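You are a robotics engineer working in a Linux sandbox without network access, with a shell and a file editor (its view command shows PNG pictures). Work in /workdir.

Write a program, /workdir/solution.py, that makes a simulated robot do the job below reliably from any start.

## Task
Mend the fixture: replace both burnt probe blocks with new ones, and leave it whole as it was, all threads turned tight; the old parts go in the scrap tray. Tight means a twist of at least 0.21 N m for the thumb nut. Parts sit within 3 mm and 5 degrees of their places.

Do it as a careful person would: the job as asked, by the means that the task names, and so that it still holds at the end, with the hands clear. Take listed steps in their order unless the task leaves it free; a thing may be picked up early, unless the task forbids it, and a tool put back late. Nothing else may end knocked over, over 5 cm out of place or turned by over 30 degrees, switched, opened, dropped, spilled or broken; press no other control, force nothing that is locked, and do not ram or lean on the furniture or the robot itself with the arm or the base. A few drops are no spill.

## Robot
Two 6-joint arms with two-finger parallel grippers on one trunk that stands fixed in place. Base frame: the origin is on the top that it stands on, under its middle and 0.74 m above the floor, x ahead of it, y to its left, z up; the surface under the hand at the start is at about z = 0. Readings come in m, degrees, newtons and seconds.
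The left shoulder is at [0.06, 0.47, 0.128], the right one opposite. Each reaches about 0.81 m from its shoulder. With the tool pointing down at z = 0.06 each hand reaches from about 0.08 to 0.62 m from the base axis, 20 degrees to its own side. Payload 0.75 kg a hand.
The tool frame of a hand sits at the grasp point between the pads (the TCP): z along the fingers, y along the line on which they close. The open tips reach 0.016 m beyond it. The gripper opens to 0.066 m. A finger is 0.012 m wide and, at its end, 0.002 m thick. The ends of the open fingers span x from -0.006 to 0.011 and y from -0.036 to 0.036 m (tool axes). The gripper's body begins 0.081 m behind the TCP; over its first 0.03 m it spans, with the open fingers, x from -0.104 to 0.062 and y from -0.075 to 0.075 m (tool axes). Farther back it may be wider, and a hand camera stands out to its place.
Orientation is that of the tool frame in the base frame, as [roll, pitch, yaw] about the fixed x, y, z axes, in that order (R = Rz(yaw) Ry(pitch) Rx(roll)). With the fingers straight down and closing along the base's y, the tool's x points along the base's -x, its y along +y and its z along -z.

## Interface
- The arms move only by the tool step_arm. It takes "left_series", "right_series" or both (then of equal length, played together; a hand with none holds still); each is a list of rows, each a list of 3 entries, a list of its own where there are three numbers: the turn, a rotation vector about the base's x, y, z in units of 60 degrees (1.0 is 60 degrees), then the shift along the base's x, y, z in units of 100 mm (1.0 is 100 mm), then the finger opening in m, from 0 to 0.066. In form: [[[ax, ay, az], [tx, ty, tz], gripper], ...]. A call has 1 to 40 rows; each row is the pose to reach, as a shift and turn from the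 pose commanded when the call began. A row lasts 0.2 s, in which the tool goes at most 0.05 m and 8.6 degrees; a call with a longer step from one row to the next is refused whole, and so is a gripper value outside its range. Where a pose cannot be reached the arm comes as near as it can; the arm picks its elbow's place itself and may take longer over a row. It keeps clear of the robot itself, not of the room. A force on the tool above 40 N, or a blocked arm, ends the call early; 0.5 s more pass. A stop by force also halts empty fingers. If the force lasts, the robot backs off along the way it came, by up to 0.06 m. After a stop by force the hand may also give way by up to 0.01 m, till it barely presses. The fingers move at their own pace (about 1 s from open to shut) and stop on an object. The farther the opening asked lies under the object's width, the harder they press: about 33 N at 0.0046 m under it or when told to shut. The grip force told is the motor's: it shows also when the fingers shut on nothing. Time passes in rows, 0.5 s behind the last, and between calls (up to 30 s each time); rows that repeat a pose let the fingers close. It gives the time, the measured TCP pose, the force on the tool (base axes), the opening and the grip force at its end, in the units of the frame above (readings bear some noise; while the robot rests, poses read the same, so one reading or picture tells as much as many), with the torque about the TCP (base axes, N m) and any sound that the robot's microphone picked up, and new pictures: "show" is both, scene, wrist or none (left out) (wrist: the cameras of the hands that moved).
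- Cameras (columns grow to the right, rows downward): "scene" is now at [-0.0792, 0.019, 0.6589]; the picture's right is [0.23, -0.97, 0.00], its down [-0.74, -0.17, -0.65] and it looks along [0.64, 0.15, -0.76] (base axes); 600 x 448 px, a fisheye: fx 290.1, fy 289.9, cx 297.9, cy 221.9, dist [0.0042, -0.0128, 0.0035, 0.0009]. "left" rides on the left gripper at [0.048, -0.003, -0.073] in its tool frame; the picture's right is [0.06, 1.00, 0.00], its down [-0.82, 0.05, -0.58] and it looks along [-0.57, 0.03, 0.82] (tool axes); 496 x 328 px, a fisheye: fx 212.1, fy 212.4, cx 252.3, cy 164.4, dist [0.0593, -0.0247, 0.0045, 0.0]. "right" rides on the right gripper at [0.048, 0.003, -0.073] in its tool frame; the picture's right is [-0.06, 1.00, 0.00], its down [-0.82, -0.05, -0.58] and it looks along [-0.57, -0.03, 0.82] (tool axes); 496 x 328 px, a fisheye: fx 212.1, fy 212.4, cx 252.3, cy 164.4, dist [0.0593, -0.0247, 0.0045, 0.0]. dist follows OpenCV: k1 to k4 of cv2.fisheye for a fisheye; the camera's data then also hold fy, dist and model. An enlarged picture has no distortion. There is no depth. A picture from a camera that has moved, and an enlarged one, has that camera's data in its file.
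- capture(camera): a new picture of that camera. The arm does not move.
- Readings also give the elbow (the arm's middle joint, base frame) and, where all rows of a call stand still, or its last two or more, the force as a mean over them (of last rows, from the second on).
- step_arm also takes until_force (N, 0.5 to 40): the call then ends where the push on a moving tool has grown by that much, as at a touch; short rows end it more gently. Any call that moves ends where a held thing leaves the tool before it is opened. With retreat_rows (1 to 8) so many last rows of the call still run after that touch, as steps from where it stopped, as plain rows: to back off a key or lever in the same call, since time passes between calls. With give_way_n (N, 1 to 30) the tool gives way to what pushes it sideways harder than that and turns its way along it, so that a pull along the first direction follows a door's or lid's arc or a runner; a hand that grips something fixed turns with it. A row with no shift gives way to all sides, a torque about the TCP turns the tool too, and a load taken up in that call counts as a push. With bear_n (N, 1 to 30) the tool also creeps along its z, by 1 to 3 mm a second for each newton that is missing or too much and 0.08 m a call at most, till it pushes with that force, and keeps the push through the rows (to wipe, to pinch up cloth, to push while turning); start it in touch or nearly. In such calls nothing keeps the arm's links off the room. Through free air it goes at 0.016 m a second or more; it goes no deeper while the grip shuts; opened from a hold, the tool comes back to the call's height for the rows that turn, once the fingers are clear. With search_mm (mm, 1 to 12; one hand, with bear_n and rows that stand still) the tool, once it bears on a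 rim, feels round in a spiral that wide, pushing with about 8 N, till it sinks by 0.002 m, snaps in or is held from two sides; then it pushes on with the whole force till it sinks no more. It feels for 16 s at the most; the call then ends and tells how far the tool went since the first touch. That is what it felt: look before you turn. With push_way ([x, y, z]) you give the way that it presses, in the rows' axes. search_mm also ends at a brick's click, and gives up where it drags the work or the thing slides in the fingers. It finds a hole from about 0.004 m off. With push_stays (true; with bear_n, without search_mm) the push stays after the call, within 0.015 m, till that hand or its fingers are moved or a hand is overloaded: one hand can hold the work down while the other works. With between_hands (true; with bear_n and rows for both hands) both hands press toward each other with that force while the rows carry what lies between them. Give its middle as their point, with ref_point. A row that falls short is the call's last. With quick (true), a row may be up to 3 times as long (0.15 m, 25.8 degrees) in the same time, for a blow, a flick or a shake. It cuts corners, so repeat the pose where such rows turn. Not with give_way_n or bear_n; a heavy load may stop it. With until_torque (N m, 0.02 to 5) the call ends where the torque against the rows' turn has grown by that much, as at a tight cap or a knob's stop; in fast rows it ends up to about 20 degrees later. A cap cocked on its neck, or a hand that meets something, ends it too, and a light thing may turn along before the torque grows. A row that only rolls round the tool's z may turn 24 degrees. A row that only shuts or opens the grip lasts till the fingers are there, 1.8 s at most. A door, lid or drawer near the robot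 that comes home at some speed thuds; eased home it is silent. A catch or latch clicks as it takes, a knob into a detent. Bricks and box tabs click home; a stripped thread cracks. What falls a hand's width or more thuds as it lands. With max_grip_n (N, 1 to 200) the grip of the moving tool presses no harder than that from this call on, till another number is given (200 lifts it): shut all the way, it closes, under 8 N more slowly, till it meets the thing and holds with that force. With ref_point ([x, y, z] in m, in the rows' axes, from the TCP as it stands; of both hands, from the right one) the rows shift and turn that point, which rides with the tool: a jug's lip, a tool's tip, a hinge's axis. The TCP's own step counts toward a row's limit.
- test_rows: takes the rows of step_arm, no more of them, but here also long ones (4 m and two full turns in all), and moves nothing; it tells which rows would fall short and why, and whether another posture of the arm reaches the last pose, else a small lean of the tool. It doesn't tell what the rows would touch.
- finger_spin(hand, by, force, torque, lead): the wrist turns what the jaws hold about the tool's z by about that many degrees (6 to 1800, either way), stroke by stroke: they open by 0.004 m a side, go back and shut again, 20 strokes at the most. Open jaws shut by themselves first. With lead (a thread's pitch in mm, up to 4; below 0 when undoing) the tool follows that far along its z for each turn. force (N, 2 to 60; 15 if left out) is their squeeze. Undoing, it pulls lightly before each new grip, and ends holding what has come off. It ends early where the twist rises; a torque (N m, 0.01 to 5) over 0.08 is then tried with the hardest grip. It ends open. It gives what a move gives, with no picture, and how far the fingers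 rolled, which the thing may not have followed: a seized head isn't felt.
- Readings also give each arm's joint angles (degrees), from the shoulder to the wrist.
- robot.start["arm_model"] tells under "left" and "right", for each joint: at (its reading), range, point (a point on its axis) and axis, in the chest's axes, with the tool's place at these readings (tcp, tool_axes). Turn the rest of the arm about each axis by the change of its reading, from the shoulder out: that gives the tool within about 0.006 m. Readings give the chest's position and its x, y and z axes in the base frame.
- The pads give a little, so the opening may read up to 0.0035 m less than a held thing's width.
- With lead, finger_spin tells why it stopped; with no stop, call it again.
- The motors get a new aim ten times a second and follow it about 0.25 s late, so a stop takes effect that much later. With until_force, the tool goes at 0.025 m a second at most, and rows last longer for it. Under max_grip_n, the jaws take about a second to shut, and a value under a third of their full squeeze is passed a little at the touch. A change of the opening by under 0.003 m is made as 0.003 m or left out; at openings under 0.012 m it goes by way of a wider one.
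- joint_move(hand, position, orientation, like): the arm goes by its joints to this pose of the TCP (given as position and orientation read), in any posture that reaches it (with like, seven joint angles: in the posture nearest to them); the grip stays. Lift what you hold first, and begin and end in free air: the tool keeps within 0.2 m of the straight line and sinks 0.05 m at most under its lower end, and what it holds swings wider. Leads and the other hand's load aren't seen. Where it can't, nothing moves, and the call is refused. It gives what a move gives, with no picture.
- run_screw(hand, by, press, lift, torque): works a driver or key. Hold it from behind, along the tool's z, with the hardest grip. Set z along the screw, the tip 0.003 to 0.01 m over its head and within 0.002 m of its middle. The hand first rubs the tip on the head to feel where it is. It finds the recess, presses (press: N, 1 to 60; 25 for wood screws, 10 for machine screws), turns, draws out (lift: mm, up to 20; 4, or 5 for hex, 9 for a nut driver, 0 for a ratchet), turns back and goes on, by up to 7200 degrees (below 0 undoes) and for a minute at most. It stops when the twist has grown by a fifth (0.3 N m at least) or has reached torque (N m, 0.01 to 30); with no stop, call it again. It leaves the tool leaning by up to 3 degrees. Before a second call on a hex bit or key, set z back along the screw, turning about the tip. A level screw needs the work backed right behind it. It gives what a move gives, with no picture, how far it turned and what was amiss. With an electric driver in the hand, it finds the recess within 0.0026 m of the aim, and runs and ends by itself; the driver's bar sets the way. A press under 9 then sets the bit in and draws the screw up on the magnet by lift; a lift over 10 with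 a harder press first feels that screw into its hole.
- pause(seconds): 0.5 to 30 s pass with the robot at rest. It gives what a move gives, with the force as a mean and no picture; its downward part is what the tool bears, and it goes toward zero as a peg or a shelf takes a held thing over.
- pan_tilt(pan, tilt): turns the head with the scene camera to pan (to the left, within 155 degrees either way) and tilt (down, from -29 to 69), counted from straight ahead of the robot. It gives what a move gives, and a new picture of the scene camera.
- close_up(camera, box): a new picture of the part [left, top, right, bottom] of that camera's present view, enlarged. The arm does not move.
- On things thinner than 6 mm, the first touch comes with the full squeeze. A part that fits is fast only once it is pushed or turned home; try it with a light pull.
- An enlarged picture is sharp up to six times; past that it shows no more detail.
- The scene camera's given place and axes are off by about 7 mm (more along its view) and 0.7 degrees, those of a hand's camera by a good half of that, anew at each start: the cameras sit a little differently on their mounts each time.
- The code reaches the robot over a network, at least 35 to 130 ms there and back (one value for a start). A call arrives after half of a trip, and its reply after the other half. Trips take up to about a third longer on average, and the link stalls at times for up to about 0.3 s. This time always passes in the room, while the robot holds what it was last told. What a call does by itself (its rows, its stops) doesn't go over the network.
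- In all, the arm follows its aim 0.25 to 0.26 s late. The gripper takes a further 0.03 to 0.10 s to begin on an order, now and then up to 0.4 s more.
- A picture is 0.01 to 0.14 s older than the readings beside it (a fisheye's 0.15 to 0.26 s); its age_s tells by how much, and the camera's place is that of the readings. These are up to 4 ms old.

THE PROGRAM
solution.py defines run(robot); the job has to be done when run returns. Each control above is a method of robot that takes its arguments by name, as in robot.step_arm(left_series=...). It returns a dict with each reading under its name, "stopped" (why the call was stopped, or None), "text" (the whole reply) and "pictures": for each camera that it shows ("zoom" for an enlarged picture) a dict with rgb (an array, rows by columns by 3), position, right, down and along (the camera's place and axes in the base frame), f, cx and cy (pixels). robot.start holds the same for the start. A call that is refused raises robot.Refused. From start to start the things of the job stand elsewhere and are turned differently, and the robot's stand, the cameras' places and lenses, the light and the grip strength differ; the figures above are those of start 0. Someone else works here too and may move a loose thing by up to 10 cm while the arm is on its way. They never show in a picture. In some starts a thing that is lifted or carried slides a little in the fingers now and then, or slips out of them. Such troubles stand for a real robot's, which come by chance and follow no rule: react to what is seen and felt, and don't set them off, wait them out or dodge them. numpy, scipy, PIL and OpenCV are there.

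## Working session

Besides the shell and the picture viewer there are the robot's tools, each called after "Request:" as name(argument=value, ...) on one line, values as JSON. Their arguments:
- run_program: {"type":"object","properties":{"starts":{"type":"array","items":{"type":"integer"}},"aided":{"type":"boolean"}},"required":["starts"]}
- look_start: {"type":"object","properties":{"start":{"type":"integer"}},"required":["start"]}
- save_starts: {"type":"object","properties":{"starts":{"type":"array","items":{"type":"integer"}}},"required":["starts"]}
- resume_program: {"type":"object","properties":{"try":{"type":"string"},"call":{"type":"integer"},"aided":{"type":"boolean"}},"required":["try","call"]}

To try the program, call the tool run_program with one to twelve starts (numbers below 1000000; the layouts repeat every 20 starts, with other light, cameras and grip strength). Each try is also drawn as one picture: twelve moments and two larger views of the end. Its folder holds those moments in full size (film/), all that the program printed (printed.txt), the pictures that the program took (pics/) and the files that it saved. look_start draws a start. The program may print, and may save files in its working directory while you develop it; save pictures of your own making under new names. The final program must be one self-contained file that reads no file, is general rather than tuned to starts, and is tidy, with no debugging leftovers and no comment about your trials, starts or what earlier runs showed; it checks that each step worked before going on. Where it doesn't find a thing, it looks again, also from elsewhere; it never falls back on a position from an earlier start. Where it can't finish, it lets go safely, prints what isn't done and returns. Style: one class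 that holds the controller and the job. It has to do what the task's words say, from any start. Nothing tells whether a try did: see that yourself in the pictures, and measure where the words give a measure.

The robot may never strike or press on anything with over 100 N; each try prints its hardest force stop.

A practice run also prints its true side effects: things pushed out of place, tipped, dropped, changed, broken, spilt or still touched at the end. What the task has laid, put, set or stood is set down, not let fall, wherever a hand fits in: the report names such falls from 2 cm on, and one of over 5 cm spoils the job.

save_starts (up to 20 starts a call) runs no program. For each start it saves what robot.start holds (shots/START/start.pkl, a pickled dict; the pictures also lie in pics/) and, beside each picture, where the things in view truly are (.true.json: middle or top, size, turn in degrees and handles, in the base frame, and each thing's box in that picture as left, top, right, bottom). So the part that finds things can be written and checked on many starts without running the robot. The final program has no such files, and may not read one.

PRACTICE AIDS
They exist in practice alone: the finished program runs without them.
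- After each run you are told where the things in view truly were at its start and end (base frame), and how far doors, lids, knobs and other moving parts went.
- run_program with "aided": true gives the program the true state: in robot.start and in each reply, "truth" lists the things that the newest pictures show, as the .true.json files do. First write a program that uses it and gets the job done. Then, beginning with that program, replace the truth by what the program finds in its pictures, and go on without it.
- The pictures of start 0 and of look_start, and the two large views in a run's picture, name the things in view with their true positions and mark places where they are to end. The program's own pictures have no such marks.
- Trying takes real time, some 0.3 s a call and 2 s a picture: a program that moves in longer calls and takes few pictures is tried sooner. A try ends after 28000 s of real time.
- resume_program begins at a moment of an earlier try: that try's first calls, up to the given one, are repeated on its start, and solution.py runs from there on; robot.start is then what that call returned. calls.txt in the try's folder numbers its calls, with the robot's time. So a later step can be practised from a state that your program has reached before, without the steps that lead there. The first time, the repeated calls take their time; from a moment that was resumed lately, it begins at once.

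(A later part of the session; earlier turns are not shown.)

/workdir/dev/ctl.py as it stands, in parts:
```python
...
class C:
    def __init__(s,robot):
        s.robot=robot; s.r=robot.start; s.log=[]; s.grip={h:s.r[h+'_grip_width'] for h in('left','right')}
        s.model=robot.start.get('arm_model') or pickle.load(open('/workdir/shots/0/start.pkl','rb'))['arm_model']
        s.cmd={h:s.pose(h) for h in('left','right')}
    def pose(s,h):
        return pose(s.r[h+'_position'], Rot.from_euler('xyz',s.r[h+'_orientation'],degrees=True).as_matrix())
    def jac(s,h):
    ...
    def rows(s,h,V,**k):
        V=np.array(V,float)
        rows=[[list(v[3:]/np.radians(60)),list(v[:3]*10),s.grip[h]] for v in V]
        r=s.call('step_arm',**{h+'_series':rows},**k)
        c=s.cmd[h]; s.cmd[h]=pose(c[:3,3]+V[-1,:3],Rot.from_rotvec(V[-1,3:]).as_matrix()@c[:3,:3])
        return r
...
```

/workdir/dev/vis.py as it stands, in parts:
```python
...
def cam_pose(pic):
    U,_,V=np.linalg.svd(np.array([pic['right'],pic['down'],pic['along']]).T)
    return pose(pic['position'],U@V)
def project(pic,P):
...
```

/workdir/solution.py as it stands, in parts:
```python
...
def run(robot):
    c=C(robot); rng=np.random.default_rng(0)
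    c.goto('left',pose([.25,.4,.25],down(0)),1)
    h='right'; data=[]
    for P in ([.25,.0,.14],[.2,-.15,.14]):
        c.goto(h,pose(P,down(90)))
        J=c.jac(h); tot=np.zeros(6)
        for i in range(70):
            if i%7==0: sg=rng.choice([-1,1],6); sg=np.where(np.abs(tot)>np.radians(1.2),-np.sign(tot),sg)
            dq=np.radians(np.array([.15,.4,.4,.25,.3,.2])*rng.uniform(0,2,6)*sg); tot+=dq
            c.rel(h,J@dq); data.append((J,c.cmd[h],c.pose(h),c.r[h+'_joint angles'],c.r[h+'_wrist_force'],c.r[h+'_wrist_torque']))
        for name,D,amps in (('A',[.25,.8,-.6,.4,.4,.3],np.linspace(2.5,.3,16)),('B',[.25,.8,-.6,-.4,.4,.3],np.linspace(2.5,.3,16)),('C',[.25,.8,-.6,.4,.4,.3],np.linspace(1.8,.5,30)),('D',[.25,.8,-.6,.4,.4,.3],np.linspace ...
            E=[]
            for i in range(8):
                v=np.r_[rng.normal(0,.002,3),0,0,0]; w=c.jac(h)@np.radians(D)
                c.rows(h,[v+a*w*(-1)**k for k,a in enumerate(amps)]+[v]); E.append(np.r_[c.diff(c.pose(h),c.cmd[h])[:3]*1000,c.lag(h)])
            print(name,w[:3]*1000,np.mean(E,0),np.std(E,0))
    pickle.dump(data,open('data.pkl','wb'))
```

View /workdir/pics/m.png

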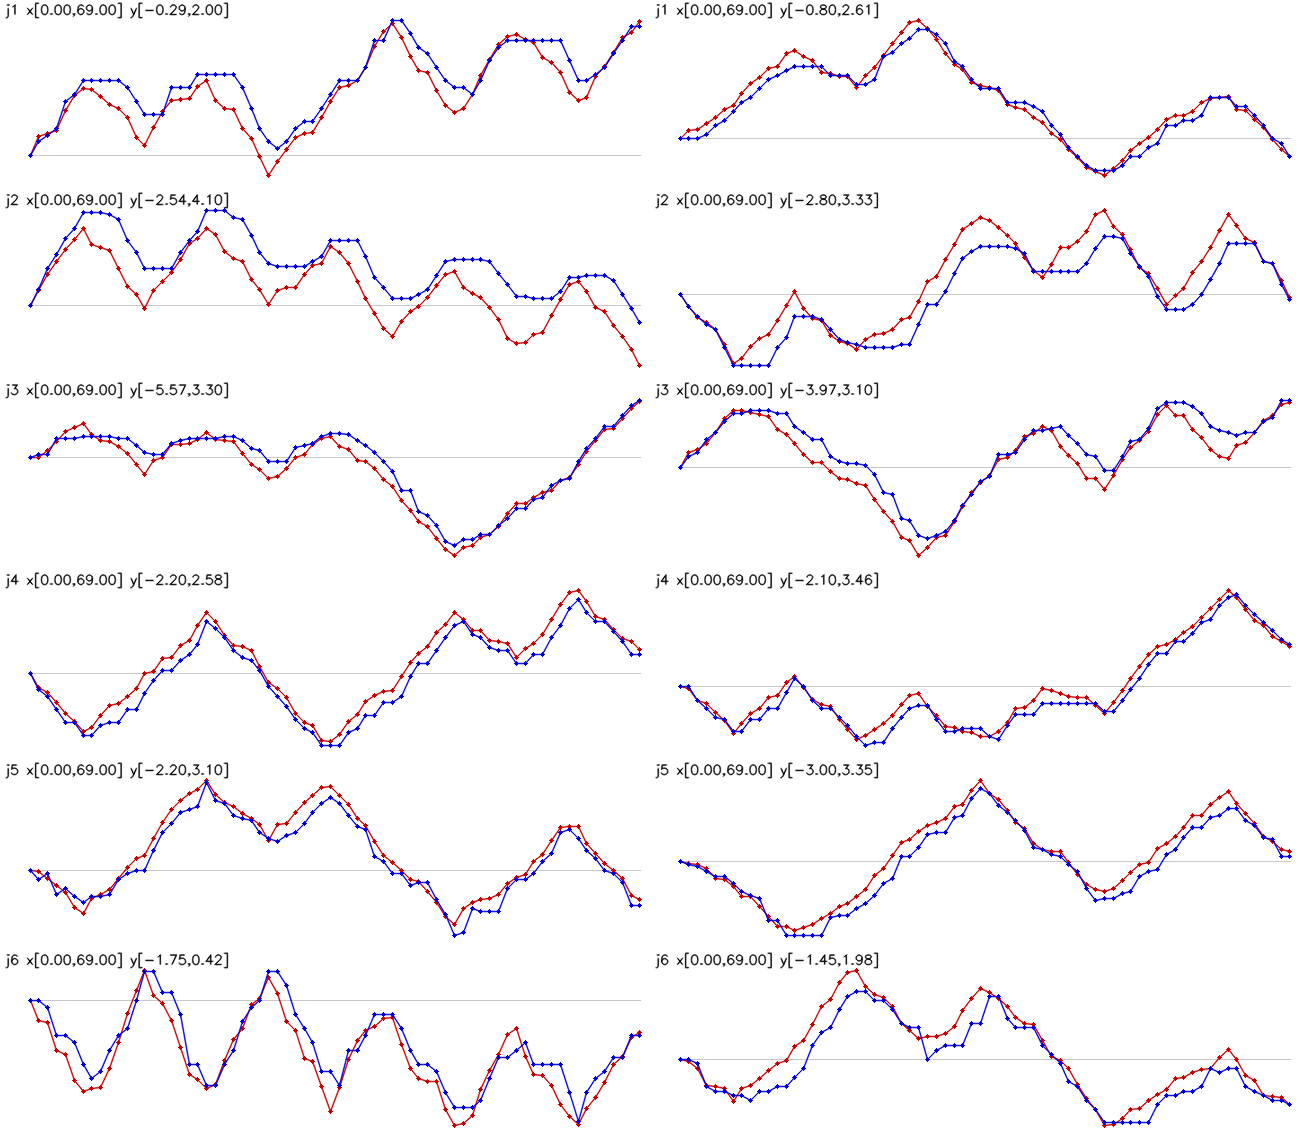

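```bash
cd /workdir
cat > dev/a_geom.py <<'EOF'
"""Mend the probe fixture: take it apart, swap the burnt probe blocks, and build it up again.

The arms are soft and their readings are off by some degrees, so every fine move is measured with
the hand's camera: edge models of the fingers, the fixture and the parts are fitted to its pictures.
Poses are 4 x 4 matrices, lengths are in metres.
"""
import cv2
import numpy as np
from numpy.linalg import inv, norm
from scipy.ndimage import gaussian_filter1d, uniform_filter1d
from scipy.optimize import least_squares
from scipy.spatial.transform import Rotation


# ---------------------------------------------------------------------------------------- geometry

def pose(position=(0, 0, 0), axes=None):
    T = np.eye(4)
    T[:3, 3] = position
    if axes is not None:
        T[:3, :3] = axes
    return T


def shift(x=0.0, y=0.0, z=0.0):
    return pose((x, y, z))


def spin(degrees):
    """A turn about z."""
    return twist([0, 0, 0, 0, 0, np.radians(degrees)])


def twist(v):
    return pose(v[:3], cv2.Rodrigues(np.array(v[3:], float))[0])


def untwist(T):
    return np.r_[T[:3, 3], Rotation.from_matrix(T[:3, :3]).as_rotvec()]


def gap(A, B):
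    """The shift and the turn, in base axes, that take pose B to pose A."""
    return np.r_[A[:3, 3] - B[:3, 3], Rotation.from_matrix(A[:3, :3] @ B[:3, :3].T).as_rotvec()]


def moved(T, v):
    return pose(T[:3, 3] + v[:3], twist(v)[:3, :3] @ T[:3, :3])


def at_height(T, z):
    return pose((T[0, 3], T[1, 3], z), T[:3, :3])


def apply(T, points):
    return np.asarray(points) @ T[:3, :3].T + T[:3, 3]


def heading(T):
    return np.degrees(np.arctan2(T[1, 0], T[0, 0]))


def lean(T):
    """Degrees between the z axis and the vertical."""
    return np.degrees(np.arccos(min(1.0, abs(T[2, 2]))))


def wrap(degrees, period=360):
    return (degrees + period / 2) % period - period / 2


def grid(*axes):
    return np.stack(np.meshgrid(*axes, indexing="ij"), -1).reshape(-1, len(axes))


def span(limit, step):
    n = int(round(limit / step))
    return np.arange(-n, n + 1) * step


def twists(vectors):
    T = np.tile(np.eye(4), (len(vectors), 1, 1))
    T[:, :3, 3] = vectors[:, :3]
    T[:, :3, :3] = Rotation.from_rotvec(vectors[:, 3:]).as_matrix()
    return T


def spread(mm, degrees):
    """Six standard deviations of a pose, from one or three in millimetres and in degrees."""
    return np.r_[np.ones(3) * mm / 1000, np.radians(np.ones(3) * degrees)]


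# ------------------------------------------------------------------------------------------ shapes

def rect(size_x, size_y, x=0.0, y=0.0):
    return np.array([[-1, -1], [1, -1], [1, 1], [-1, 1]]) * [size_x / 2, size_y / 2] + [x, y]


def ring(diameter, x=0.0, y=0.0, corners=16):
    a = (np.arange(corners) + 0.5) * 2 * np.pi / corners
    return np.c_[np.cos(a), np.sin(a)] * diameter / 2 + [x, y]


def prism(outline, z0, z1, hue, holes=(), foot=True, upper=None):
    """A convex solid. One without a hue only hides things; without foot its lower edges aren't used."""
    n = len(outline)
    i = np.arange(n)
    j = (i + 1) % n
    low = np.c_[outline, np.full(n, z0)]
    high = np.c_[outline if upper is None else upper, np.full(n, z1)]
    normals = np.cross(low[j] - low, high - low)
    normals /= norm(normals, axis=1)[:, None]
    planes = np.r_[np.c_[normals, -(normals * low).sum(1)], [[0, 0, 1, -z1], [0, 0, -1, z0]]]
    edges = [np.c_[high, high[j], i, np.full(n, n)], np.c_[low, high, i, (i - 1) % n]]
    if foot:
        edges.append(np.c_[low, low[j], i, np.full(n, n + 1)])
    return dict(hue=hue, planes=planes, edges=np.concatenate(edges), height=z1 - z0,
                middle=(low + high).mean(0) / 2, top=high.mean(0),
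                holes=[np.c_[h, np.full(len(h), z1)] for h in holes])


def placed(solids, T):
    """The solids, moved by T."""
    back = inv(T)
    return [dict(s, planes=s["planes"] @ back, middle=apply(T, s["middle"]), top=apply(T, s["top"]),
                 edges=np.c_[apply(T, s["edges"][:, :3]), apply(T, s["edges"][:, 3:6]), s["edges"][:, 6:]],
                 holes=[apply(T, h) for h in s["holes"]]) for s in solids]


def unseen(solids):
    return [dict(s, hue=None) for s in solids]


def finger_tips(opening, length=0.024, margin=0.0):
    """The tapering ends of both fingers, in the tool frame."""
    solids = []
    for side in (-1, 1):
        cuts = []
        for back in (length, 0.0):
            x0, x1 = -0.0013 - 0.357 * back - margin, 0.0087 + 0.196 * back + margin
            y0, y1 = -0.00015 + 0.099 * back - margin, 0.00146 + 0.45 * back + margin
            cuts.append(rect(x1 - x0, y1 - y0, (x0 + x1) / 2, side * (opening + y0 + y1) / 2))
        solids.append(prism(cuts[0], TIP - length, TIP + margin, "dark", foot=False, upper=cuts[1]))
    return solids


def gripper(opening):
    """What the gripper hides from its own camera."""
    knuckles = [prism(rect(0.03, 0.07, 0.017, side * (opening / 2 + 0.041)), -0.055, -0.032, None)
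                for side in (-1, 1)]
    return unseen(finger_tips(opening, 0.065, 0.0004)) + knuckles


TIP = 0.016                       # the finger tips lie this far beyond the TCP
DOWN = np.diag([-1.0, 1, -1, 1])  # a tool that points down
STUDS = (-0.07, 0.07)             # along the fixture
POCKETS = (-0.034, 0.0, 0.034)

BASE = [prism(rect(0.11, 0.2), 0.0, 0.0295, "pale")]
WINDOWS = [ring(0.023, 0, y) for y in POCKETS]
STUD_HOLES = [ring(0.009, 0, y, 8) for y in STUDS]


def block_shape(hue):
    return [prism(rect(0.036, 0.024), 0, 0.018, hue), prism(rect(0.018, 0.011), 0.018, 0.038, None)]


# Each part has its origin under its middle and is gripped across its x.
# seat: its height in the fixture; hold: the height of the finger tips on it.
KINDS = {
    "nut": dict(solids=[prism(ring(0.031, corners=12), 0, 0.016, "gold", [ring(0.0088, corners=8)], foot=False)],
                hue="gold", size=(0.03, 0.03, 0.016), period=30, seat=0.067, hold=0.005, opening=0.046),
    "nest plate": dict(solids=[prism(rect(0.054, 0.176), 0, 0.010, "blue", WINDOWS + STUD_HOLES)],
                       hue="blue", size=(0.054, 0.176, 0.010), period=180, seat=0.057, hold=0.003, opening=0.066),
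    "guide plate": dict(solids=[prism(rect(0.05, 0.176), 0, 0.008, "gold", WINDOWS + STUD_HOLES)],
                        hue="gold", size=(0.05, 0.176, 0.008), period=180, seat=0.049, hold=0.002, opening=0.066),
    "block": dict(solids=block_shape("pale"),
                  hue="pale", size=(0.036, 0.024, 0.018), period=180, seat=0.030, hold=0.009, opening=0.05),
    "burnt block": dict(solids=block_shape("dark"),
                        hue="dark", size=(0.036, 0.024, 0.018), period=180, seat=0.030, hold=0.009, opening=0.05),
}


# ---------------------------------------------------------------------------------------- pictures

def camera_pose(picture):
    u, _, v = np.linalg.svd(np.array([picture["right"], picture["down"], picture["along"]]).T)
    return pose(picture["position"], u @ v)


def project(picture, points):
    """Pixels of points that are given in the camera's frame."""
    x, y, z = np.moveaxis(np.asarray(points, float), -1, 0)
    if "dist" in picture:
        r = np.hypot(x, y) + 1e-12
        angle = np.arctan2(r, z)
        scale = angle * np.polyval(np.r_[picture["dist"][::-1], 1], angle ** 2) / r
    else:
        scale = 1 / np.maximum(z, 1e-4)
    return np.stack([picture["cx"] + picture["f"] * scale * x,
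                     picture["cy"] + picture.get("fy", picture["f"]) * scale * y], -1)


def ramp(x, zero, one):
    return np.clip((x - zero) / (one - zero), 0, 1)


def hue_map(rgb, hue):
    """How well each pixel suits a hue, from 0 to 1."""
    rgb = np.asarray(rgb, np.float32)
    r, g, b = np.moveaxis(np.log(rgb + 8), -1, 0)
    if hue == "blue":
        return ramp(b - g, 0.12, 0.3) * ramp(b - r, 0.3, 0.5)
    if hue == "gold":
        return ramp(g - b, 0.25, 0.45) * ramp(r - g, -0.25, -0.08)
    if hue == "green":
        return ramp(g - r, 0.15, 0.3) * ramp(b - g, 0.08, -0.05)
    if hue == "red":
        return ramp(r - g, 0.55, 0.8) * ramp(g - b, 0.6, 0.4)
    if hue == "pale":
        return ramp(abs(r - g), 0.3, 0.18) * ramp(abs(b - g), 0.4, 0.27) * ramp(rgb.mean(-1), 45, 70)
    return ramp(rgb.mean(-1), 115, 90) * ramp(g - r, 0.33, 0.2) * ramp(b - r, 0.5, 0.35)


def pixels(image, uv):
    uv = uv.astype(np.float32)
    return cv2.remap(image, uv[..., 0], uv[..., 1], cv2.INTER_LINEAR)


def hidden(points, eye, solids):
    """Which points have a solid between them and the eye."""
    out = np.zeros(len(points), bool)
    for solid in solids:
        planes = solid["planes"]
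        a = points @ planes[:, :3].T + planes[:, 3]
        b = planes[:, :3] @ eye + planes[:, 3]
        t = a / np.where(abs(a - b) < 1e-12, 1e-12, a - b)
        enter = np.where((a > 0) & (b <= 0), t, 0).max(1)
        leave = np.where((a <= 0) & (b > 0), t, 1).min(1)
        out |= ~((a > 0) & (b > 0)).any(1) & (enter < leave)
    return out


def edge_points(solid, eye, step):
    """Rows of point, tangent, inward direction and a flag that marks the outline."""
    edges = solid["edges"]
    facing = solid["planes"] @ np.r_[eye, 1]
    one, other = facing[edges[:, 6].astype(int)], facing[edges[:, 7].astype(int)]
    outline = (one > 0) != (other > 0)
    broad = one * solid["height"] > 0.002 * norm(eye - solid["middle"])
    crease = (edges[:, 7] == len(facing) - 2) & (other > 0) & broad
    lines = [np.c_[edges[which, :6], np.tile(np.r_[inner, flag], (which.sum(), 1))]
             for which, inner, flag in ((outline, solid["middle"], 1), (crease, solid["top"], 0))]
    if facing[-2] > 0:
        lines += [np.c_[h, np.roll(h, -1, 0), 3 * h - 2 * h.mean(0), np.zeros(len(h))] for h in solid["holes"]]
    lines = np.concatenate(lines)
    way = lines[:, 3:6] - lines[:, :3]
    length = norm(way, axis=1)
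    n = np.maximum(1, np.round(length / step)).astype(int)
    k = np.repeat(np.arange(len(lines)), n)
    points = lines[k, :3] + way[k] * ((np.arange(len(k)) - (np.cumsum(n) - n)[k] + 0.5) / n[k])[:, None]
    inward = lines[k, 6:9] - points
    return np.c_[points, way[k] / length[k, None], inward / norm(inward, axis=1)[:, None], lines[k, 9]]


def visible_edges(view, solids, T, step):
    """The edge points of solids at pose T that a view shows, with their pixels and outward normals."""
    M = inv(view["camera"]) @ T
    eye = inv(M)[:3, 3]
    rows, hues = [], []
    for solid in solids:
        if solid["hue"]:
            e = edge_points(solid, eye, step)
            toward = eye - e[:, :3]
            near = e[:, :3] + 0.0008 * toward / norm(toward, axis=1)[:, None] + 0.0003 * e[:, 6:9]
            covered = hidden(near, eye, [s for s in solids if s is not solid])
            e = e[~covered & ~hidden(apply(T, near), view["camera"][:3, 3], view["screens"])]
            rows.append(e)
            hues += [solid["hue"]] * len(e)
    e, hues = np.concatenate(rows), np.array(hues)
    local = apply(M, e[:, :3])
    uv = project(view, local)
    along = project(view, apply(M, e[:, :3] + 1e-4 * e[:, 3:6])) - uv
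    inward = project(view, apply(M, e[:, :3] + 1e-4 * e[:, 6:9])) - uv
    normal = along[:, ::-1] * [-1, 1] / (norm(along, axis=1)[:, None] + 1e-12)
    normal *= np.where((inward * normal).sum(1) > 0, -1, 1)[:, None]
    shown = (local[:, 2] > 0.01) & (uv > 4).all(1) & (uv < np.array(view["rgb"].shape[1::-1]) - 5).all(1)
    return e[shown, :3], uv[shown], normal[shown], e[shown, 9] > 0, hues[shown]


def seek_edges(view, uv, normal, outline, hues, reach):
    """Search along the normals for edges with the right hue inside; gives offsets and scores."""
    s = span(reach + 5, 0.5)
    line = uv[:, None] + s[None, :, None] * normal[:, None]
    along = (normal[:, ::-1] * [-1, 1])[:, None]
    image = view["rgb"].astype(np.float32)
    profile = sum(pixels(image, line + k * along) for k in (-1, 0, 1)) / 3
    slope = 2 * norm(gaussian_filter1d(profile, 1.2, axis=1, order=1), axis=2)
    suits = np.zeros(slope.shape)
    for hue in set(hues):
        suits[hues == hue] = hue_map(profile[hues == hue], hue)
    suits = uniform_filter1d(suits, 5, axis=1)
    inside = np.roll(suits, 5, 1)
    fall = np.maximum(inside - np.roll(suits, -5, 1), 0)
    gate = np.where(outline[:, None], np.maximum(fall, 0.15 * inside), (inside + fall) / 2)
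    peak = (slope >= np.roll(slope, 1, 1)) & (slope > np.roll(slope, -1, 1)) & (slope > 4) & (abs(s) <= reach)
    score = peak * gate * slope / (slope + 12)
    i = np.arange(len(uv))
    j = np.clip((score * np.exp(-0.5 * (s / reach) ** 2)).argmax(1), 1, len(s) - 2)
    before, at, after = slope[i, j - 1], slope[i, j], slope[i, j + 1]
    return s[j] + 0.25 * np.clip((before - after) / np.minimum(before - 2 * at + after, -1e-6), -2, 2), score[i, j]


def outline_scores(view, solids, T, candidates, blur=3.0):
    """For candidate poses near T: how well the outline parts the solids' hue from its surroundings."""
    points, _, normal, outline, hues = visible_edges(view, solids, T, 0.004)
    score = np.zeros(len(candidates))
    M = inv(view["camera"]) @ candidates
    for hue in set(hues[outline]):
        k = outline & (hues == hue)
        uv = project(view, points[k] @ M[:, :3, :3].transpose(0, 2, 1) + M[:, None, :3, 3])
        suits = cv2.GaussianBlur(hue_map(view["rgb"], hue).astype(np.float32), (0, 0), blur)
        score += (pixels(suits, uv - 1.5 * blur * normal[k]) - pixels(suits, uv + 1.5 * blur * normal[k])).sum(1)
    return score / max(outline.sum(), 10)


def fit(sights, prior, sigma, start=None, reach=12, step=0.003):
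    """Fit one pose to the edges in sights, a list of (view, solids).

    Gives the pose, the share of edge points that agree with it, and what the pictures tell of it
    (an information matrix in its own axes).
    """
    T = prior if start is None else start
    stiffness = np.diag(sigma ** -2.0)
    for r in [reach * 0.55 ** k for k in range(8) if reach * 0.55 ** k > 2.6] + [2.5, 2.5]:
        found, scores = [], []
        for view, solids in sights:
            points, uv, normal, outline, hues = visible_edges(view, solids, T, step)
            if len(points):
                offset, score = seek_edges(view, uv, normal, outline, hues, r)
                found.append((view, inv(view["camera"]), points, normal, (uv * normal).sum(1) + offset))
                scores.append(score)
        if sum(map(len, scores)) < 12:
            return T, 0.0, np.zeros((6, 6))
        scores = np.concatenate(scores)

        def misses(at):
            return np.concatenate([(project(v, apply(back @ at, p)) * n).sum(1) - o for v, back, p, n, o in found])

        for scale in (r / 1.5, r / 2.5, r / 4):
            e = misses(T)
            J = np.stack([(misses(T @ twist(d)) - e) / 1e-5 for d in np.eye(6) * 1e-5], 1)
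            weight = scores / (1 + (e / scale) ** 2) ** 2 / (2 * max(scale, 0.6)) ** 2
            information = J.T @ (J * weight[:, None])
            pull = J.T @ (weight * e) + stiffness @ untwist(inv(prior) @ T)
            T = T @ twist(-np.linalg.solve(information + stiffness, pull))
    return T, float(np.mean((abs(misses(T)) < 1.3) & (scores > 0.08))), information


def plan_view(view, z):
    """The picture, laid onto the level z and sampled on MAP."""
    local = apply(inv(view["camera"]), np.dstack([MAP, np.full(MAP.shape[:2], z)]))
    return pixels(view["rgb"], np.where(local[..., 2:] > 0.01, project(view, local), -9))


CELL = 0.002
MAP = np.stack(np.meshgrid(np.arange(-0.1, 0.7, CELL), np.arange(-0.6, 0.6, CELL), indexing="ij"), -1)


def patches(view, hue, z, least, most):
    """Poses (x across, y along) of the patches of a hue on level z whose area lies between two bounds."""
    mask = (hue_map(plan_view(view, z), hue) > 0.5).astype(np.uint8)
    out = []
    for contour in cv2.findContours(mask, cv2.RETR_EXTERNAL, cv2.CHAIN_APPROX_SIMPLE)[0]:
        (column, row), (wide, high), angle = cv2.minAreaRect(contour)
        if least < (wide + 1) * (high + 1) * CELL ** 2 < most:
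            x, y = MAP[0, 0] + np.array([row, column]) * CELL
            out.append(shift(x, y) @ spin(wrap((0 if wide > high else 90) - angle, 180)))
    return out


def mark(mask, T, outline):
    """Fill an outline, given in the frame T, into a mask on MAP."""
    corners = (apply(T, np.c_[outline, np.zeros(len(outline))])[:, :2] - MAP[0, 0]) / CELL
    return cv2.fillPoly(mask, [np.round(corners[:, ::-1]).astype(np.int32)], 1)


EOF
cat > dev/b_robot.py <<'EOF'
# ----------------------------------------------------------------------------------------- the job

JOINTS = [0, 1, 3, 4, 5, 6]       # those of the seven readings that move
SIDE = {"left": 1, "right": -1}
WIDE = [98, 0, 398, 300]          # the part of a hand camera's view that holds the work
TRAVEL = 0.13                     # height of the TCP between places


class FixtureRepair:
    """The controller of both arms, and the job."""

    def __init__(self, robot):
        self.robot = robot
        self.state = robot.start
        self.lens = {name: p for name, p in robot.start["pictures"].items()}
        self.hands = {}
        for hand in SIDE:
            model = robot.start["arm_model"][hand]
            chest = np.array(robot.start["chest position"])
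            axes = np.array(model["axis"])[JOINTS]
            u, _, v = np.linalg.svd(np.array(model["tool_axes"]).T)
            self.hands[hand] = dict(
                axes=axes / norm(axes, axis=1)[:, None], points=np.array(model["point"])[JOINTS] + chest,
                zero=np.radians(model["at"])[JOINTS], limits=np.radians(model["range"])[JOINTS],
                home=pose(model["tcp"] + chest, u @ v),
                mount=inv(self.reading(hand)) @ camera_pose(self.lens[hand]),
                errors=np.zeros(9), sightings=[], local=np.eye(4), rest=self.reading(hand),
                opening=0.066, part=None, grasp=None)
        self.head = np.eye(4)
        self.fixture = None
        self.parts = []

    # -- readings and kinematics

    def call(self, control, **arguments):
        reply = getattr(self.robot, control)(**arguments)
        if "left_position" in reply:
            self.state = reply
        return reply

    def reading(self, hand):
        axes = Rotation.from_euler("xyz", self.state[hand + "_orientation"], degrees=True).as_matrix()
        return pose(self.state[hand + "_position"], axes)

    def joints(self, hand):
        return np.radians(self.state[hand + "_joint angles"])[JOINTS]

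    def width(self, hand):
        return self.state[hand + "_grip_width"]

    def chain(self, hand, q):
        """The tool's pose and its Jacobian at these joint angles."""
        arm = self.hands[hand]
        T, axes, points = np.eye(4), [], []
        for axis, point, angle in zip(arm["axes"], arm["points"], q - arm["zero"]):
            axes.append(T[:3, :3] @ axis)
            points.append(apply(T, point))
            turn = cv2.Rodrigues(axis * angle)[0]
            T = T @ pose(point - turn @ point, turn)
        T = T @ arm["home"]
        return T, np.c_[np.cross(axes, T[:3, 3] - points), axes].T

    def corrected(self, hand, q, reading, errors):
        """Where the tool truly is, given six joint offsets and three of the arm's foot."""
        return pose(errors[6:]) @ self.chain(hand, q + errors[:6])[0] @ inv(self.chain(hand, q)[0]) @ reading

    def tool(self, hand):
        arm = self.hands[hand]
        return arm["local"] @ self.corrected(hand, self.joints(hand), self.reading(hand), arm["errors"])

    def solve(self, hand, target):
        """The joint readings that bring the tool to the target, and how far it stays short."""
        arm = self.hands[hand]
        goal = pose(-arm["errors"][6:]) @ inv(arm["local"]) @ target
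        x, y = goal[:2, 3] - arm["points"][0, :2]
        azimuth = np.degrees(np.arctan2(y, x))
        roll = wrap(heading(goal @ DOWN) - azimuth) * SIDE[hand]
        q = np.radians([-SIDE[hand] * azimuth, 10, 90, 0, 80, roll])
        for _ in range(30):
            T, J = self.chain(hand, q + arm["errors"][:6])
            miss = gap(goal, T)
            if norm(miss) < 1e-5:
                break
            q = q + np.clip(np.linalg.solve(J.T @ J + 1e-5 * np.eye(6), J.T @ miss), -0.3, 0.3)
            q = np.clip(q, np.maximum(arm["limits"][:, 0], [-9, -9, 0.35, -9, -9, -9]), arm["limits"][:, 1])
        return q, norm(miss)

    def radius(self, hand, T):
        return norm(T[:2, 3] - self.hands[hand]["points"][0, :2])

    def nearer(self, T):
        return min(SIDE, key=lambda hand: self.radius(hand, T) + 0.002 * SIDE[hand])

    # -- motion

    def play(self, hand, steps, **options):
        """Run rows of shifts and turns; rest follows where the tool would be without friction."""
        arm = self.hands[hand]
        rows = [[(v[3:] / np.radians(60)).tolist(), (v[:3] * 10).tolist(), arm["opening"]] for v in steps]
        reply = self.call("step_arm", **{hand + "_series": rows}, **options)
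        arm["rest"] = self.reading(hand) if reply["stopped"] else moved(arm["rest"], steps[-1])
        return reply

    def way_to(self, hand, target):
        """The shift and turn that the command needs for the tool to reach the target."""
        q, _ = self.solve(hand, target)
        goal = self.chain(hand, q)[0] @ inv(self.chain(hand, self.joints(hand))[0]) @ self.reading(hand)
        return gap(goal, self.hands[hand]["rest"])

    def move(self, hand, target, pace=0.03):
        """Go straight to the target; friction leaves the tool some millimetres off."""
        now = self.tool(hand)
        q_from, q_to = self.joints(hand), self.solve(hand, target)[0]
        turn = SIDE[hand] * np.degrees((q_to[5] - q_from[5]) - (q_to[0] - q_from[0]))
        if abs(turn) > 150:
            halfway = pose((now[:3, 3] + target[:3, 3]) / 2) @ spin(heading(now @ DOWN) + turn / 2) @ DOWN
            self.move(hand, halfway, pace)
        way = self.way_to(hand, target)
        n = int(np.ceil(max(norm(way[:3]) / pace, np.degrees(norm(way[3:])) / 7, 1)))
        share = np.cumsum(np.r_[0.4, np.ones(n - 1), 0.6])
        share = share / share[-1]
        for first in range(0, len(share), 40):
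            done = share[first - 1] if first else 0
            if self.play(hand, np.outer(share[first:first + 40] - done, way))["stopped"]:
                return False
        return True

    def shake(self, hand, way, pace=0.004, strength=1.0):
        """A short move with a fading dither in all joints, which frees them of their friction."""
        load = np.interp(self.radius(hand, self.reading(hand)), [0.3, 0.55], [0.55, 1.0])
        flip = -SIDE[hand]
        wave = self.chain(hand, self.joints(hand))[1] @ np.radians([0.25, load, -0.65, -0.4, 0.4, 0.3])
        n = int(np.clip(np.ceil(norm(way[:3]) / pace), 1, 24))
        sizes = np.r_[np.full(n, 2.0), np.linspace(2.2, 0.4, 12), 0] * strength
        share = np.minimum(np.arange(1, len(sizes) + 1) / n, 1)
        signs = (-1) ** np.arange(len(sizes))
        reply = self.play(hand, np.outer(share, way) + np.outer(sizes * signs, wave))
        return not reply["stopped"]

    def settle(self, hand, target, across=0.001, height=0.002, tries=4, pace=0.004):
        """Bring the tool to a nearby target in free air, to within the given bounds."""
        arm = self.hands[hand]
        for attempt in range(tries):
            way = self.way_to(hand, target)
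            if attempt and norm(way[:3]) < 0.002:
                way = 0.7 * way
            if not self.shake(hand, way, pace):
                return False
            arm["rest"] = self.reading(hand)
            miss = gap(target, self.tool(hand))
            if norm(miss[:2]) < across and abs(miss[2]) < height and norm(miss[3:]) < np.radians(0.6):
                return True
        return norm(miss[:2]) < 3 * across and abs(miss[2]) < 2 * height

    def grip(self, hand, opening):
        self.hands[hand]["opening"] = opening
        for _ in range(3):
            before = self.width(hand)
            self.play(hand, np.zeros((1, 6)))
            if abs(self.width(hand) - opening) < 0.0015 or abs(self.width(hand) - before) < 0.0005:
                break
            if opening == 0 and self.state[hand + "_finger_force"] > 15:
                break

    def rise(self, hand, z=TRAVEL):
        for _ in range(3):
            now = self.tool(hand)
            if now[2, 3] > z - 0.004:
                break
            self.play(hand, np.outer(np.linspace(0, 1, 7)[1:], [0, 0, min(z - now[2, 3] + 0.004, 0.2), 0, 0, 0]))

    def go(self, hand, target):
        """Travel to a pose in free air, by way of a safe height."""
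        self.rise(hand)
        if norm(gap(target, self.tool(hand))[:2]) > 0.02 and target[2, 3] < TRAVEL - 0.005:
            self.move(hand, at_height(target, TRAVEL))
        self.move(hand, target)

    def park(self, hand):
        spot = shift(0.24, 0.44 * SIDE[hand], 0.24) @ DOWN
        if norm(gap(spot, self.tool(hand))[:3]) > 0.03:
            self.rise(hand, 0.15)
            self.move(hand, spot, 0.04)

    # -- seeing

    def hand_view(self, hand, box=WIDE):
        arm = self.hands[hand]
        picture = self.call("close_up", camera=hand, box=box)["pictures"]["zoom"]
        tool = self.tool(hand)
        return dict(picture, camera=tool @ arm["mount"], screens=placed(gripper(self.width(hand)), tool))

    def scene_view(self, around=None, radius=0.0):
        """The whole view of the scene camera, or an enlarged part round a point."""
        if around is None:
            picture = self.lens["scene"] = self.call("capture", camera="scene")["pictures"]["scene"]
        else:
            lens = self.lens["scene"]
            box = self.box_round(lens, self.head @ camera_pose(lens), around, radius)
            picture = self.call("close_up", camera="scene", box=box)["pictures"]["zoom"]
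        return dict(picture, camera=self.head @ camera_pose(picture), screens=[])

    @staticmethod
    def box_round(lens, camera, point, radius):
        local = apply(inv(camera), point)
        size = np.array(lens["rgb"].shape[1::-1])
        half = np.clip(lens["f"] * radius / norm(local), 40, 150)
        middle = np.clip(project(lens, local), half, size - half)
        return [int(v) for v in np.r_[middle - half, middle + half]]

    def calibrate_camera(self, hand):
        """Find where the hand's camera sits, from the outlines of the fingers at two openings."""
        arm = self.hands[hand]
        sights = []
        for opening, box in ((0.03, [168, 70, 338, 240]), (0.066, [138, 40, 368, 270])):
            self.grip(hand, opening)
            picture = self.call("close_up", camera=hand, box=box)["pictures"]["zoom"]
            sights.append((dict(picture, camera=arm["mount"], screens=[]), finger_tips(self.width(hand))))
        steps = span(0.013, 0.001)
        candidates = twists(grid(steps, steps, steps, [0], [0], [0]))
        scores = sum(outline_scores(view, tips, np.eye(4), candidates) for view, tips in sights)
        T, share, _ = fit(sights, np.eye(4), spread(6, 0.25), candidates[scores.argmax()], 10, 0.001)
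        if share > 0.7:
            arm["mount"] = inv(T) @ arm["mount"]
        return share > 0.7

    def fixture_shape(self):
        """The base with the parts that are on it, in the fixture's frame."""
        solids = list(BASE)
        for part in self.parts:
            if part["fitted"]:
                own = part["solids"] if "block" not in part["kind"] else unseen(part["solids"])
                solids += placed(own, part["place"])
        return solids

    def sight_fixture(self, hand, view=None):
        """Measure the true pose of the hand against the fixture, and improve the arm's model by it."""
        arm = self.hands[hand]
        view = view or self.hand_view(hand)
        tool, solids = self.tool(hand), self.fixture_shape()
        if arm["part"]:
            view = dict(view, screens=view["screens"] + placed(arm["part"]["solids"], tool @ arm["grasp"]))
        share = 0
        if len(arm["sightings"]) > 1:
            T, share, information = fit([(view, solids)], self.fixture, spread(2, 0.6))
        if share < 0.6:
            turns = twists(np.radians(grid([0], [0], [0], span(16, 2), span(16, 2), span(9, 3))))
            candidates = view["camera"] @ turns @ inv(view["camera"]) @ self.fixture
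            best = candidates[outline_scores(view, solids, self.fixture, candidates, 4).argmax()]
            T, share, information = fit([(view, solids)], self.fixture, spread(15, 6), best, 24)
        if share < 0.6:
            return False
        true = self.fixture @ inv(T) @ tool
        covariance = inv(information + np.diag(spread(20, 8) ** -2.0)) + np.diag(spread(0.3, 0.12) ** 2)
        arm["sightings"].append((self.joints(hand), self.reading(hand), true, np.linalg.cholesky(inv(covariance)).T))
        self.refit_arm(hand)
        arm["local"] = true @ inv(self.corrected(hand, self.joints(hand), self.reading(hand), arm["errors"]))
        return True

    def refit_arm(self, hand):
        arm = self.hands[hand]
        sigma = np.r_[np.radians([2, 1, 1, 6, 2.5, 4]), 0.006, 0.006, 0.003]
        sightings = arm["sightings"][:3] + arm["sightings"][3:][-7:]

        def misses(errors):
            return np.concatenate([errors / sigma] + [
                weight @ untwist(inv(self.fixture) @ true @ inv(self.corrected(hand, q, reading, errors)) @ self.fixture)
                for q, reading, true, weight in sightings])

        arm["errors"] = least_squares(misses, arm["errors"], x_scale=sigma, loss="soft_l1", max_nfev=8).x

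    def find_fixture(self):
        """Find the fixture with the scene camera, and correct that camera's pose by it."""
        solids = self.fixture_shape()
        for pan, tilt in ((0, 58), (20, 50), (-20, 50), (0, 40)):
            self.call("pan_tilt", pan=pan, tilt=tilt)
            view = self.scene_view()
            nearby = twists(grid(span(0.02, 0.004), span(0.02, 0.004), [0], [0], [0], np.radians(span(6, 3))))
            guesses = []
            for T in patches(view, "blue", 0.067, 0.004, 0.02):
                scores = outline_scores(view, solids, T, T @ nearby, 1.0)
                guesses.append((scores.max(), T @ nearby[scores.argmax()]))
            for _, guess in sorted(guesses, key=lambda g: -g[0])[:2]:
                view = self.scene_view(apply(guess, (0, 0, 0.04)), 0.14)
                T, share, _ = fit([(view, solids)], guess, spread([20, 20, 8], [0.7, 0.7, 10]), reach=24)
                if share > 0.65:
                    ray = T[:3, 3] - view["camera"][:3, 3]
                    self.fixture = at_height(pose(T[:3, 3] - 0.3 * ray * T[2, 3] / ray[2]), 0) @ spin(heading(T))
                    self.head = self.fixture @ inv(T)
                    return True
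        return False

    def calibrate_arm(self, hand):
        """Look at the fixture from a few poses."""
        side = SIDE[hand]
        for x, y, z, turn in ((0, 0.11, 0.19, -90), (-0.03, 0.13, 0.14, -60), (0, 0.07, 0.135, -90)):
            self.move(hand, self.fixture @ shift(x, side * y, z) @ spin(side * turn) @ DOWN)
            self.sight_fixture(hand)
        return len(self.hands[hand]["sightings"]) > 1

    def add_part(self, kind, y, fitted=True):
        part = dict(KINDS[kind], kind=kind, place=shift(0, y, KINDS[kind]["seat"]), fitted=fitted, pose=None)
        self.parts.append(part)
        return part

    def grasp_pose(self, hand, part, T, prefer=None):
        """The tool's pose for gripping a part that lies at T."""
        x, y = T[:2, 3] - self.hands[hand]["points"][0, :2]
        prefer = np.degrees(np.arctan2(y, x)) if prefer is None else prefer
        turn = prefer + wrap(heading(T) + 90 - prefer, part["period"])
        centre = 0 if part["kind"] == "nut" else 0.0037
        return pose(apply(T, (0, 0, part["hold"] + TIP))) @ spin(turn) @ shift(centre) @ DOWN
EOF
cat > dev/hooks.py <<'EOF'


# ---- dev hooks
import pickle, time, os
np.set_printoptions(precision=2, suppress=True, linewidth=170)
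LOG = []
def show(T):
    v = untwist(T) if np.ndim(T) == 2 else T
    return np.round(np.r_[v[:3] * 1000, np.degrees(v[3:])], 2)
_fit = fit
NCALL = [0, 0]
def fit(sights, prior, sigma, start=None, reach=12, step=0.003):
    T, share, info = _fit(sights, prior, sigma, start, reach, step)
    NCALL[1] += 1
    import sys
    who = sys._getframe(1).f_code.co_name
    print(f'   [{NCALL[0]}] fit#{NCALL[1]} {who} share {share:.2f} d', show(inv(prior) @ T))
    os.makedirs('fits', exist_ok=True)
    for k, (view, solids) in enumerate(sights):
        im = cv2.resize(view['rgb'], None, fx=1.5, fy=1.5, interpolation=cv2.INTER_CUBIC)
        P, uv, n, o, hues = visible_edges(view, solids, T, step)
        if len(P):
            d, sc = seek_edges(view, uv, n, o, hues, 2.5)
            for p, dd, s in zip(uv, d, sc):
                col = (0, 255, 0) if abs(dd) < .6 and s > .08 else (255, 255, 0) if abs(dd) < 1.3 and s > .08 else (255, 0, 0)
                cv2.circle(im, tuple(int(v) for v in np.round(((p + .5) * 1.5 - .5) * 16)), 16, col, -1, cv2.LINE_AA, 4)
        cv2.imwrite(f'fits/{NCALL[1]:03d}_{k}.jpg', im[..., ::-1])
    pickle.dump((sights, prior, sigma, start, reach, step), open(f'fits/{NCALL[1]:03d}.pkl', 'wb'))
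    return T, share, info
_call = FixtureRepair.call
def call(self, control, **k):
    r = _call(self, control, **k)
    NCALL[0] += 1
    LOG.append((control, k, {a: b for a, b in r.items() if a != 'pictures'}))
    if r.get('stopped'): print(f'   [{NCALL[0]}] STOPPED', control, r['stopped'])
    std = ('left_', 'right_', 'chest', 'head pan', 'time_s', 'left joints', 'right joints')
    extra = [l for l in r['text'].split('\n') if not l.startswith(std) and 'times; it has' not in l]
    if extra and control != 'capture': print(f'   [{NCALL[0]}] {control}:', ' | '.join(extra)[:400])
    return r
FixtureRepair.call = call
_shake = FixtureRepair.shake
def _wrap_settle(f):
    def g(self, hand, target, *a, **k):
        n0 = NCALL[0]
        ok = f(self, hand, target, *a, **k)
        print(f'   [{NCALL[0]}] t={self.state["time_s"]} settle {hand} n={NCALL[0]-n0} ok={ok} miss', show(gap(self.tool(hand), target)))
        return ok
    return g
FixtureRepair.settle = _wrap_settle(FixtureRepair.settle)
def dump(job):
    pickle.dump(LOG, open('log.pkl', 'wb'))
    pickle.dump({k: v for k, v in job.__dict__.items() if k != 'robot'}, open('job.pkl', 'wb'))
def restore(robot, path):
    job = FixtureRepair.__new__(FixtureRepair)
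    job.__dict__.update(pickle.load(open('/workdir/runs/' + path, 'rb')))
    job.robot = robot
    for p in job.parts: p.update(KINDS[p['kind']])
    return job
EOF
cat > dev/build.py <<'EOF'
import sys
s=open('/workdir/dev/a_geom.py').read()+open('/workdir/dev/b_robot.py').read()
if len(sys.argv)>1:
    s+=open('/workdir/dev/hooks.py').read()+'\n'+open('/workdir/dev/'+sys.argv[1]).read()
open('/workdir/solution.py','w').write(s)
compile(s,'solution.py','exec')
EOF
cat > dev/x1.py <<'EOF'
def run(robot):
    j=FixtureRepair(robot)
    try:
        nuts=[j.add_part('nut',y) for y in STUDS]; nest=j.add_part('nest plate',0); guide=j.add_part('guide plate',0)
        for h in SIDE:
            j.park(h); m=j.hands[h]['mount']; print(h,j.calibrate_camera(h),show(j.hands[h]['mount']))
        print(j.find_fixture(),show(j.fixture),show(j.head))
        h='right'
        print(j.calibrate_arm(h),np.degrees(j.hands[h]['errors'][:6]),j.hands[h]['errors'][6:]*1000,show(j.hands[h]['local']))
        nut=nuts[0]; G=j.grasp_pose(h,nut,j.fixture@nut['place'],90)
        j.grip(h,.046)
        j.move(h,shift(z=.025)@G); j.settle(h,shift(z=.018)@G); j.sight_fixture(h)
        j.settle(h,G,.0005,.001); j.sight_fixture(h); print('at',show(gap(j.tool(h),G)))
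        j.settle(h,G,.0005,.001)
        for i in range(4):
            r=j.call('finger_spin',hand=h,by=-720,lead=-1.25,force=20,torque=1.0)
            print(r['text']); j.hands[h]['rest']=j.reading(h)
            j.sight_fixture(h); print('at',show(gap(j.tool(h),G)))
            if j.width(h)<.033: break
    finally: dump(j)
EOF
python3 dev/build.py x1.py
```

```text
(no output)
```

Request:
run_program(starts=[17])

```text
start 17: the program ran to its end; ended at 124 s after 41 calls; force stops 0; side effects: pf nest is still touched; pf nut is still touched; picture: runs/007_start17/film.png
truly, at the start (base frame, m): probe block middle [0.194, -0.25, 0.023], turned -117.0 degrees; probe block middle [0.225, 0.0, 0.049], turned -90.0 degrees; probe block middle [0.167, -0.303, 0.023], turned -117.0 degrees; guide plate middle [0.225, 0.0, 0.053], turned -90.0 degrees; nest plate middle [0.225, 0.0, 0.063], turned -90.0 degrees; thumb nut middle [0.225, 0.07, 0.075], turned -90.0 degrees; thumb nut middle [0.225, -0.07, 0.075], turned -90.0 degrees; burnt probe block middle [0.225, 0.034, 0.049], turned -90.0 degrees; burnt probe block middle [0.225, -0.034, 0.049], turned -90.0 degrees; scrap tray inside top [0.305, 0.27, 0.004], turned -90.0 degrees; leaflet middle [0.515, 0.081, 0.133], turned -92.0 degrees; scrap tray middle [0.305, 0.27, 0.013], turned -90.0 degrees; block tray middle [0.18, -0.277, 0.008], turned -117.0 degrees
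truly, at the end (base frame, m): probe block middle [0.194, -0.25, 0.023], turned -117.0 degrees; probe block middle [0.225, 0.0, 0.049], turned -90.0 degrees; probe block middle [0.167, -0.303, 0.023], turned -117.0 degrees; guide plate middle [0.225, 0.0, 0.053], turned -90.0 degrees; nest plate middle [0.225, 0.0, 0.063], turned -90.0 degrees; thumb nut middle [0.225, 0.07, 0.075], turned -90.0 degrees; thumb nut middle [0.225, -0.07, 0.076], turned -130.0 degrees; burnt probe block middle [0.225, 0.034, 0.049], turned -90.0 degrees; burnt probe block middle [0.225, -0.034, 0.049], turned -90.0 degrees; scrap tray inside top [0.305, 0.27, 0.004], turned -90.0 degrees; block tray middle [0.18, -0.277, 0.008], turned -117.0 degrees; scrap tray middle [0.305, 0.27, 0.013], turned -90.0 degrees; leaflet middle [0.515, 0.081, 0.133], turned -92.0 degrees
thing
   [37] fit#10 sight_fixture share 0.95 d [ 0.05  0.08 -0.07  0.05 -0.21  0.04]
at [-1.52  6.13 -3.83  0.95  0.24 72.81]
   [38] STOPPED finger_spin the jaws are shut, and hold nothing
   [38] finger_spin: fingers rolled: 0.0 | strokes: 0 | stopped: the jaws are shut, and hold nothing
time_s: 121.0
left_position: [0.2388, 0.4404, 0.2466]
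left_orientation: [-179.0, 0.2, 179.9]
left_wrist_force: [0.7, 1.1, 0.5]
left_mean force: [0.01, -0.14, -0.05]
left_wrist_torque: [0.01, -0.02, 0.04]
left_grip_width: 0.0659
left_finger_force: 0.1
left_joint angles: [8.5, -33.9, 0.0, 117.0, 0.9, 96.6, 8.4]
left_elbow: [-0.0571, 0.487, 0.4099]
right_position: [0.2204, -0.0664, 0.0875]
right_orientation: [-178.7, 6.3, -21.3]
right_wrist_force: [0.4, 0.2, 1.6]
right_mean force: [0.66, 1.18, 1.91]
right_wrist_torque: [-0.01, 0.1, 0.16]
right_grip_width: 0.0386
right_finger_force: 19.6
right_joint angles: [65.4, 18.3, 0.0, 92.9, 6.8, 68.0, -95.7]
right_elbow: [0.1231, -0.333, 0.3939]
chest position: [-0.0001, 0.0001, 0.1281]
chest axes: [[1.0, 0.0, 0.0], [0.0, 1.0, 0.0], [0.0, 0.0, 1.0]]
head pan, tilt: [0.1, 57.9]
fingers rolled: 0.0
strokes: 0
stopped: the jaws are shut, and hold nothing
   [39] fit#11 sight_fixture share 0.94 d [ 0.06 -0.01 -0.15  0.02 -0.03 -0.  ]
at [-1.14  6.03 -3.79  0.96  0.31 73.91]
   [40] STOPPED finger_spin the jaws are shut, and hold nothing
   [40] finger_spin: fingers rolled: 0.0 | strokes: 0 | stopped: the jaws are shut, and hold nothing
time_s: 123.4
left_position: [0.2388, 0.4404, 0.2466]
left_orientation: [-179.0, 0.2, 179.9]
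left_wrist_force: [0.7, -1.6, -0.6]
left_mean force: [0.24, 0.04, -0.03]
left_wrist_torque: [0.01, -0.01, 0.0]
left_grip_width: 0.0659
left_finger_force: 0.0
left_joint angles: [8.5, -33.9, 0.0, 117.0, 0.9, 96.6, 8.4]
left_elbow: [-0.0571, 0.487, 0.4099]
right_position: [0.2207, -0.0665, 0.0876]
right_orientation: [-178.7, 6.4, -20.4]
right_wrist_force: [0.7, 1.9, 2.9]
right_mean force: [0.32, 0.5, 1.56]
right_wrist_torque: [-0.03, 0.14, 0.2]
right_grip_width: 0.0384
right_finger_force: 19.5
right_joint angles: [65.3, 18.3, 0.0, 92.8, 7.0, 68.1, -96.8]
right_elbow: [0.1231, -0.333, 0.3939]
chest position: [-0.0001, 0.0001, 0.1281]
chest axes: [[1.0, 0.0, 0.0], [0.0, 1.0, 0.0], [0.0, 0.0, 1.0]]
head pan, tilt: [0.1, 57.9]
fingers rolled: 0.0
strokes: 0
stopped: the jaws are shut, and hold nothing
   [41] fit#12 sight_fixture share 0.91 d [ 0.05 -0.14  0.04 -0.06 -0.02  0.  ]
at [-0.81  5.92 -3.84  1.07  0.45 74.79]
```

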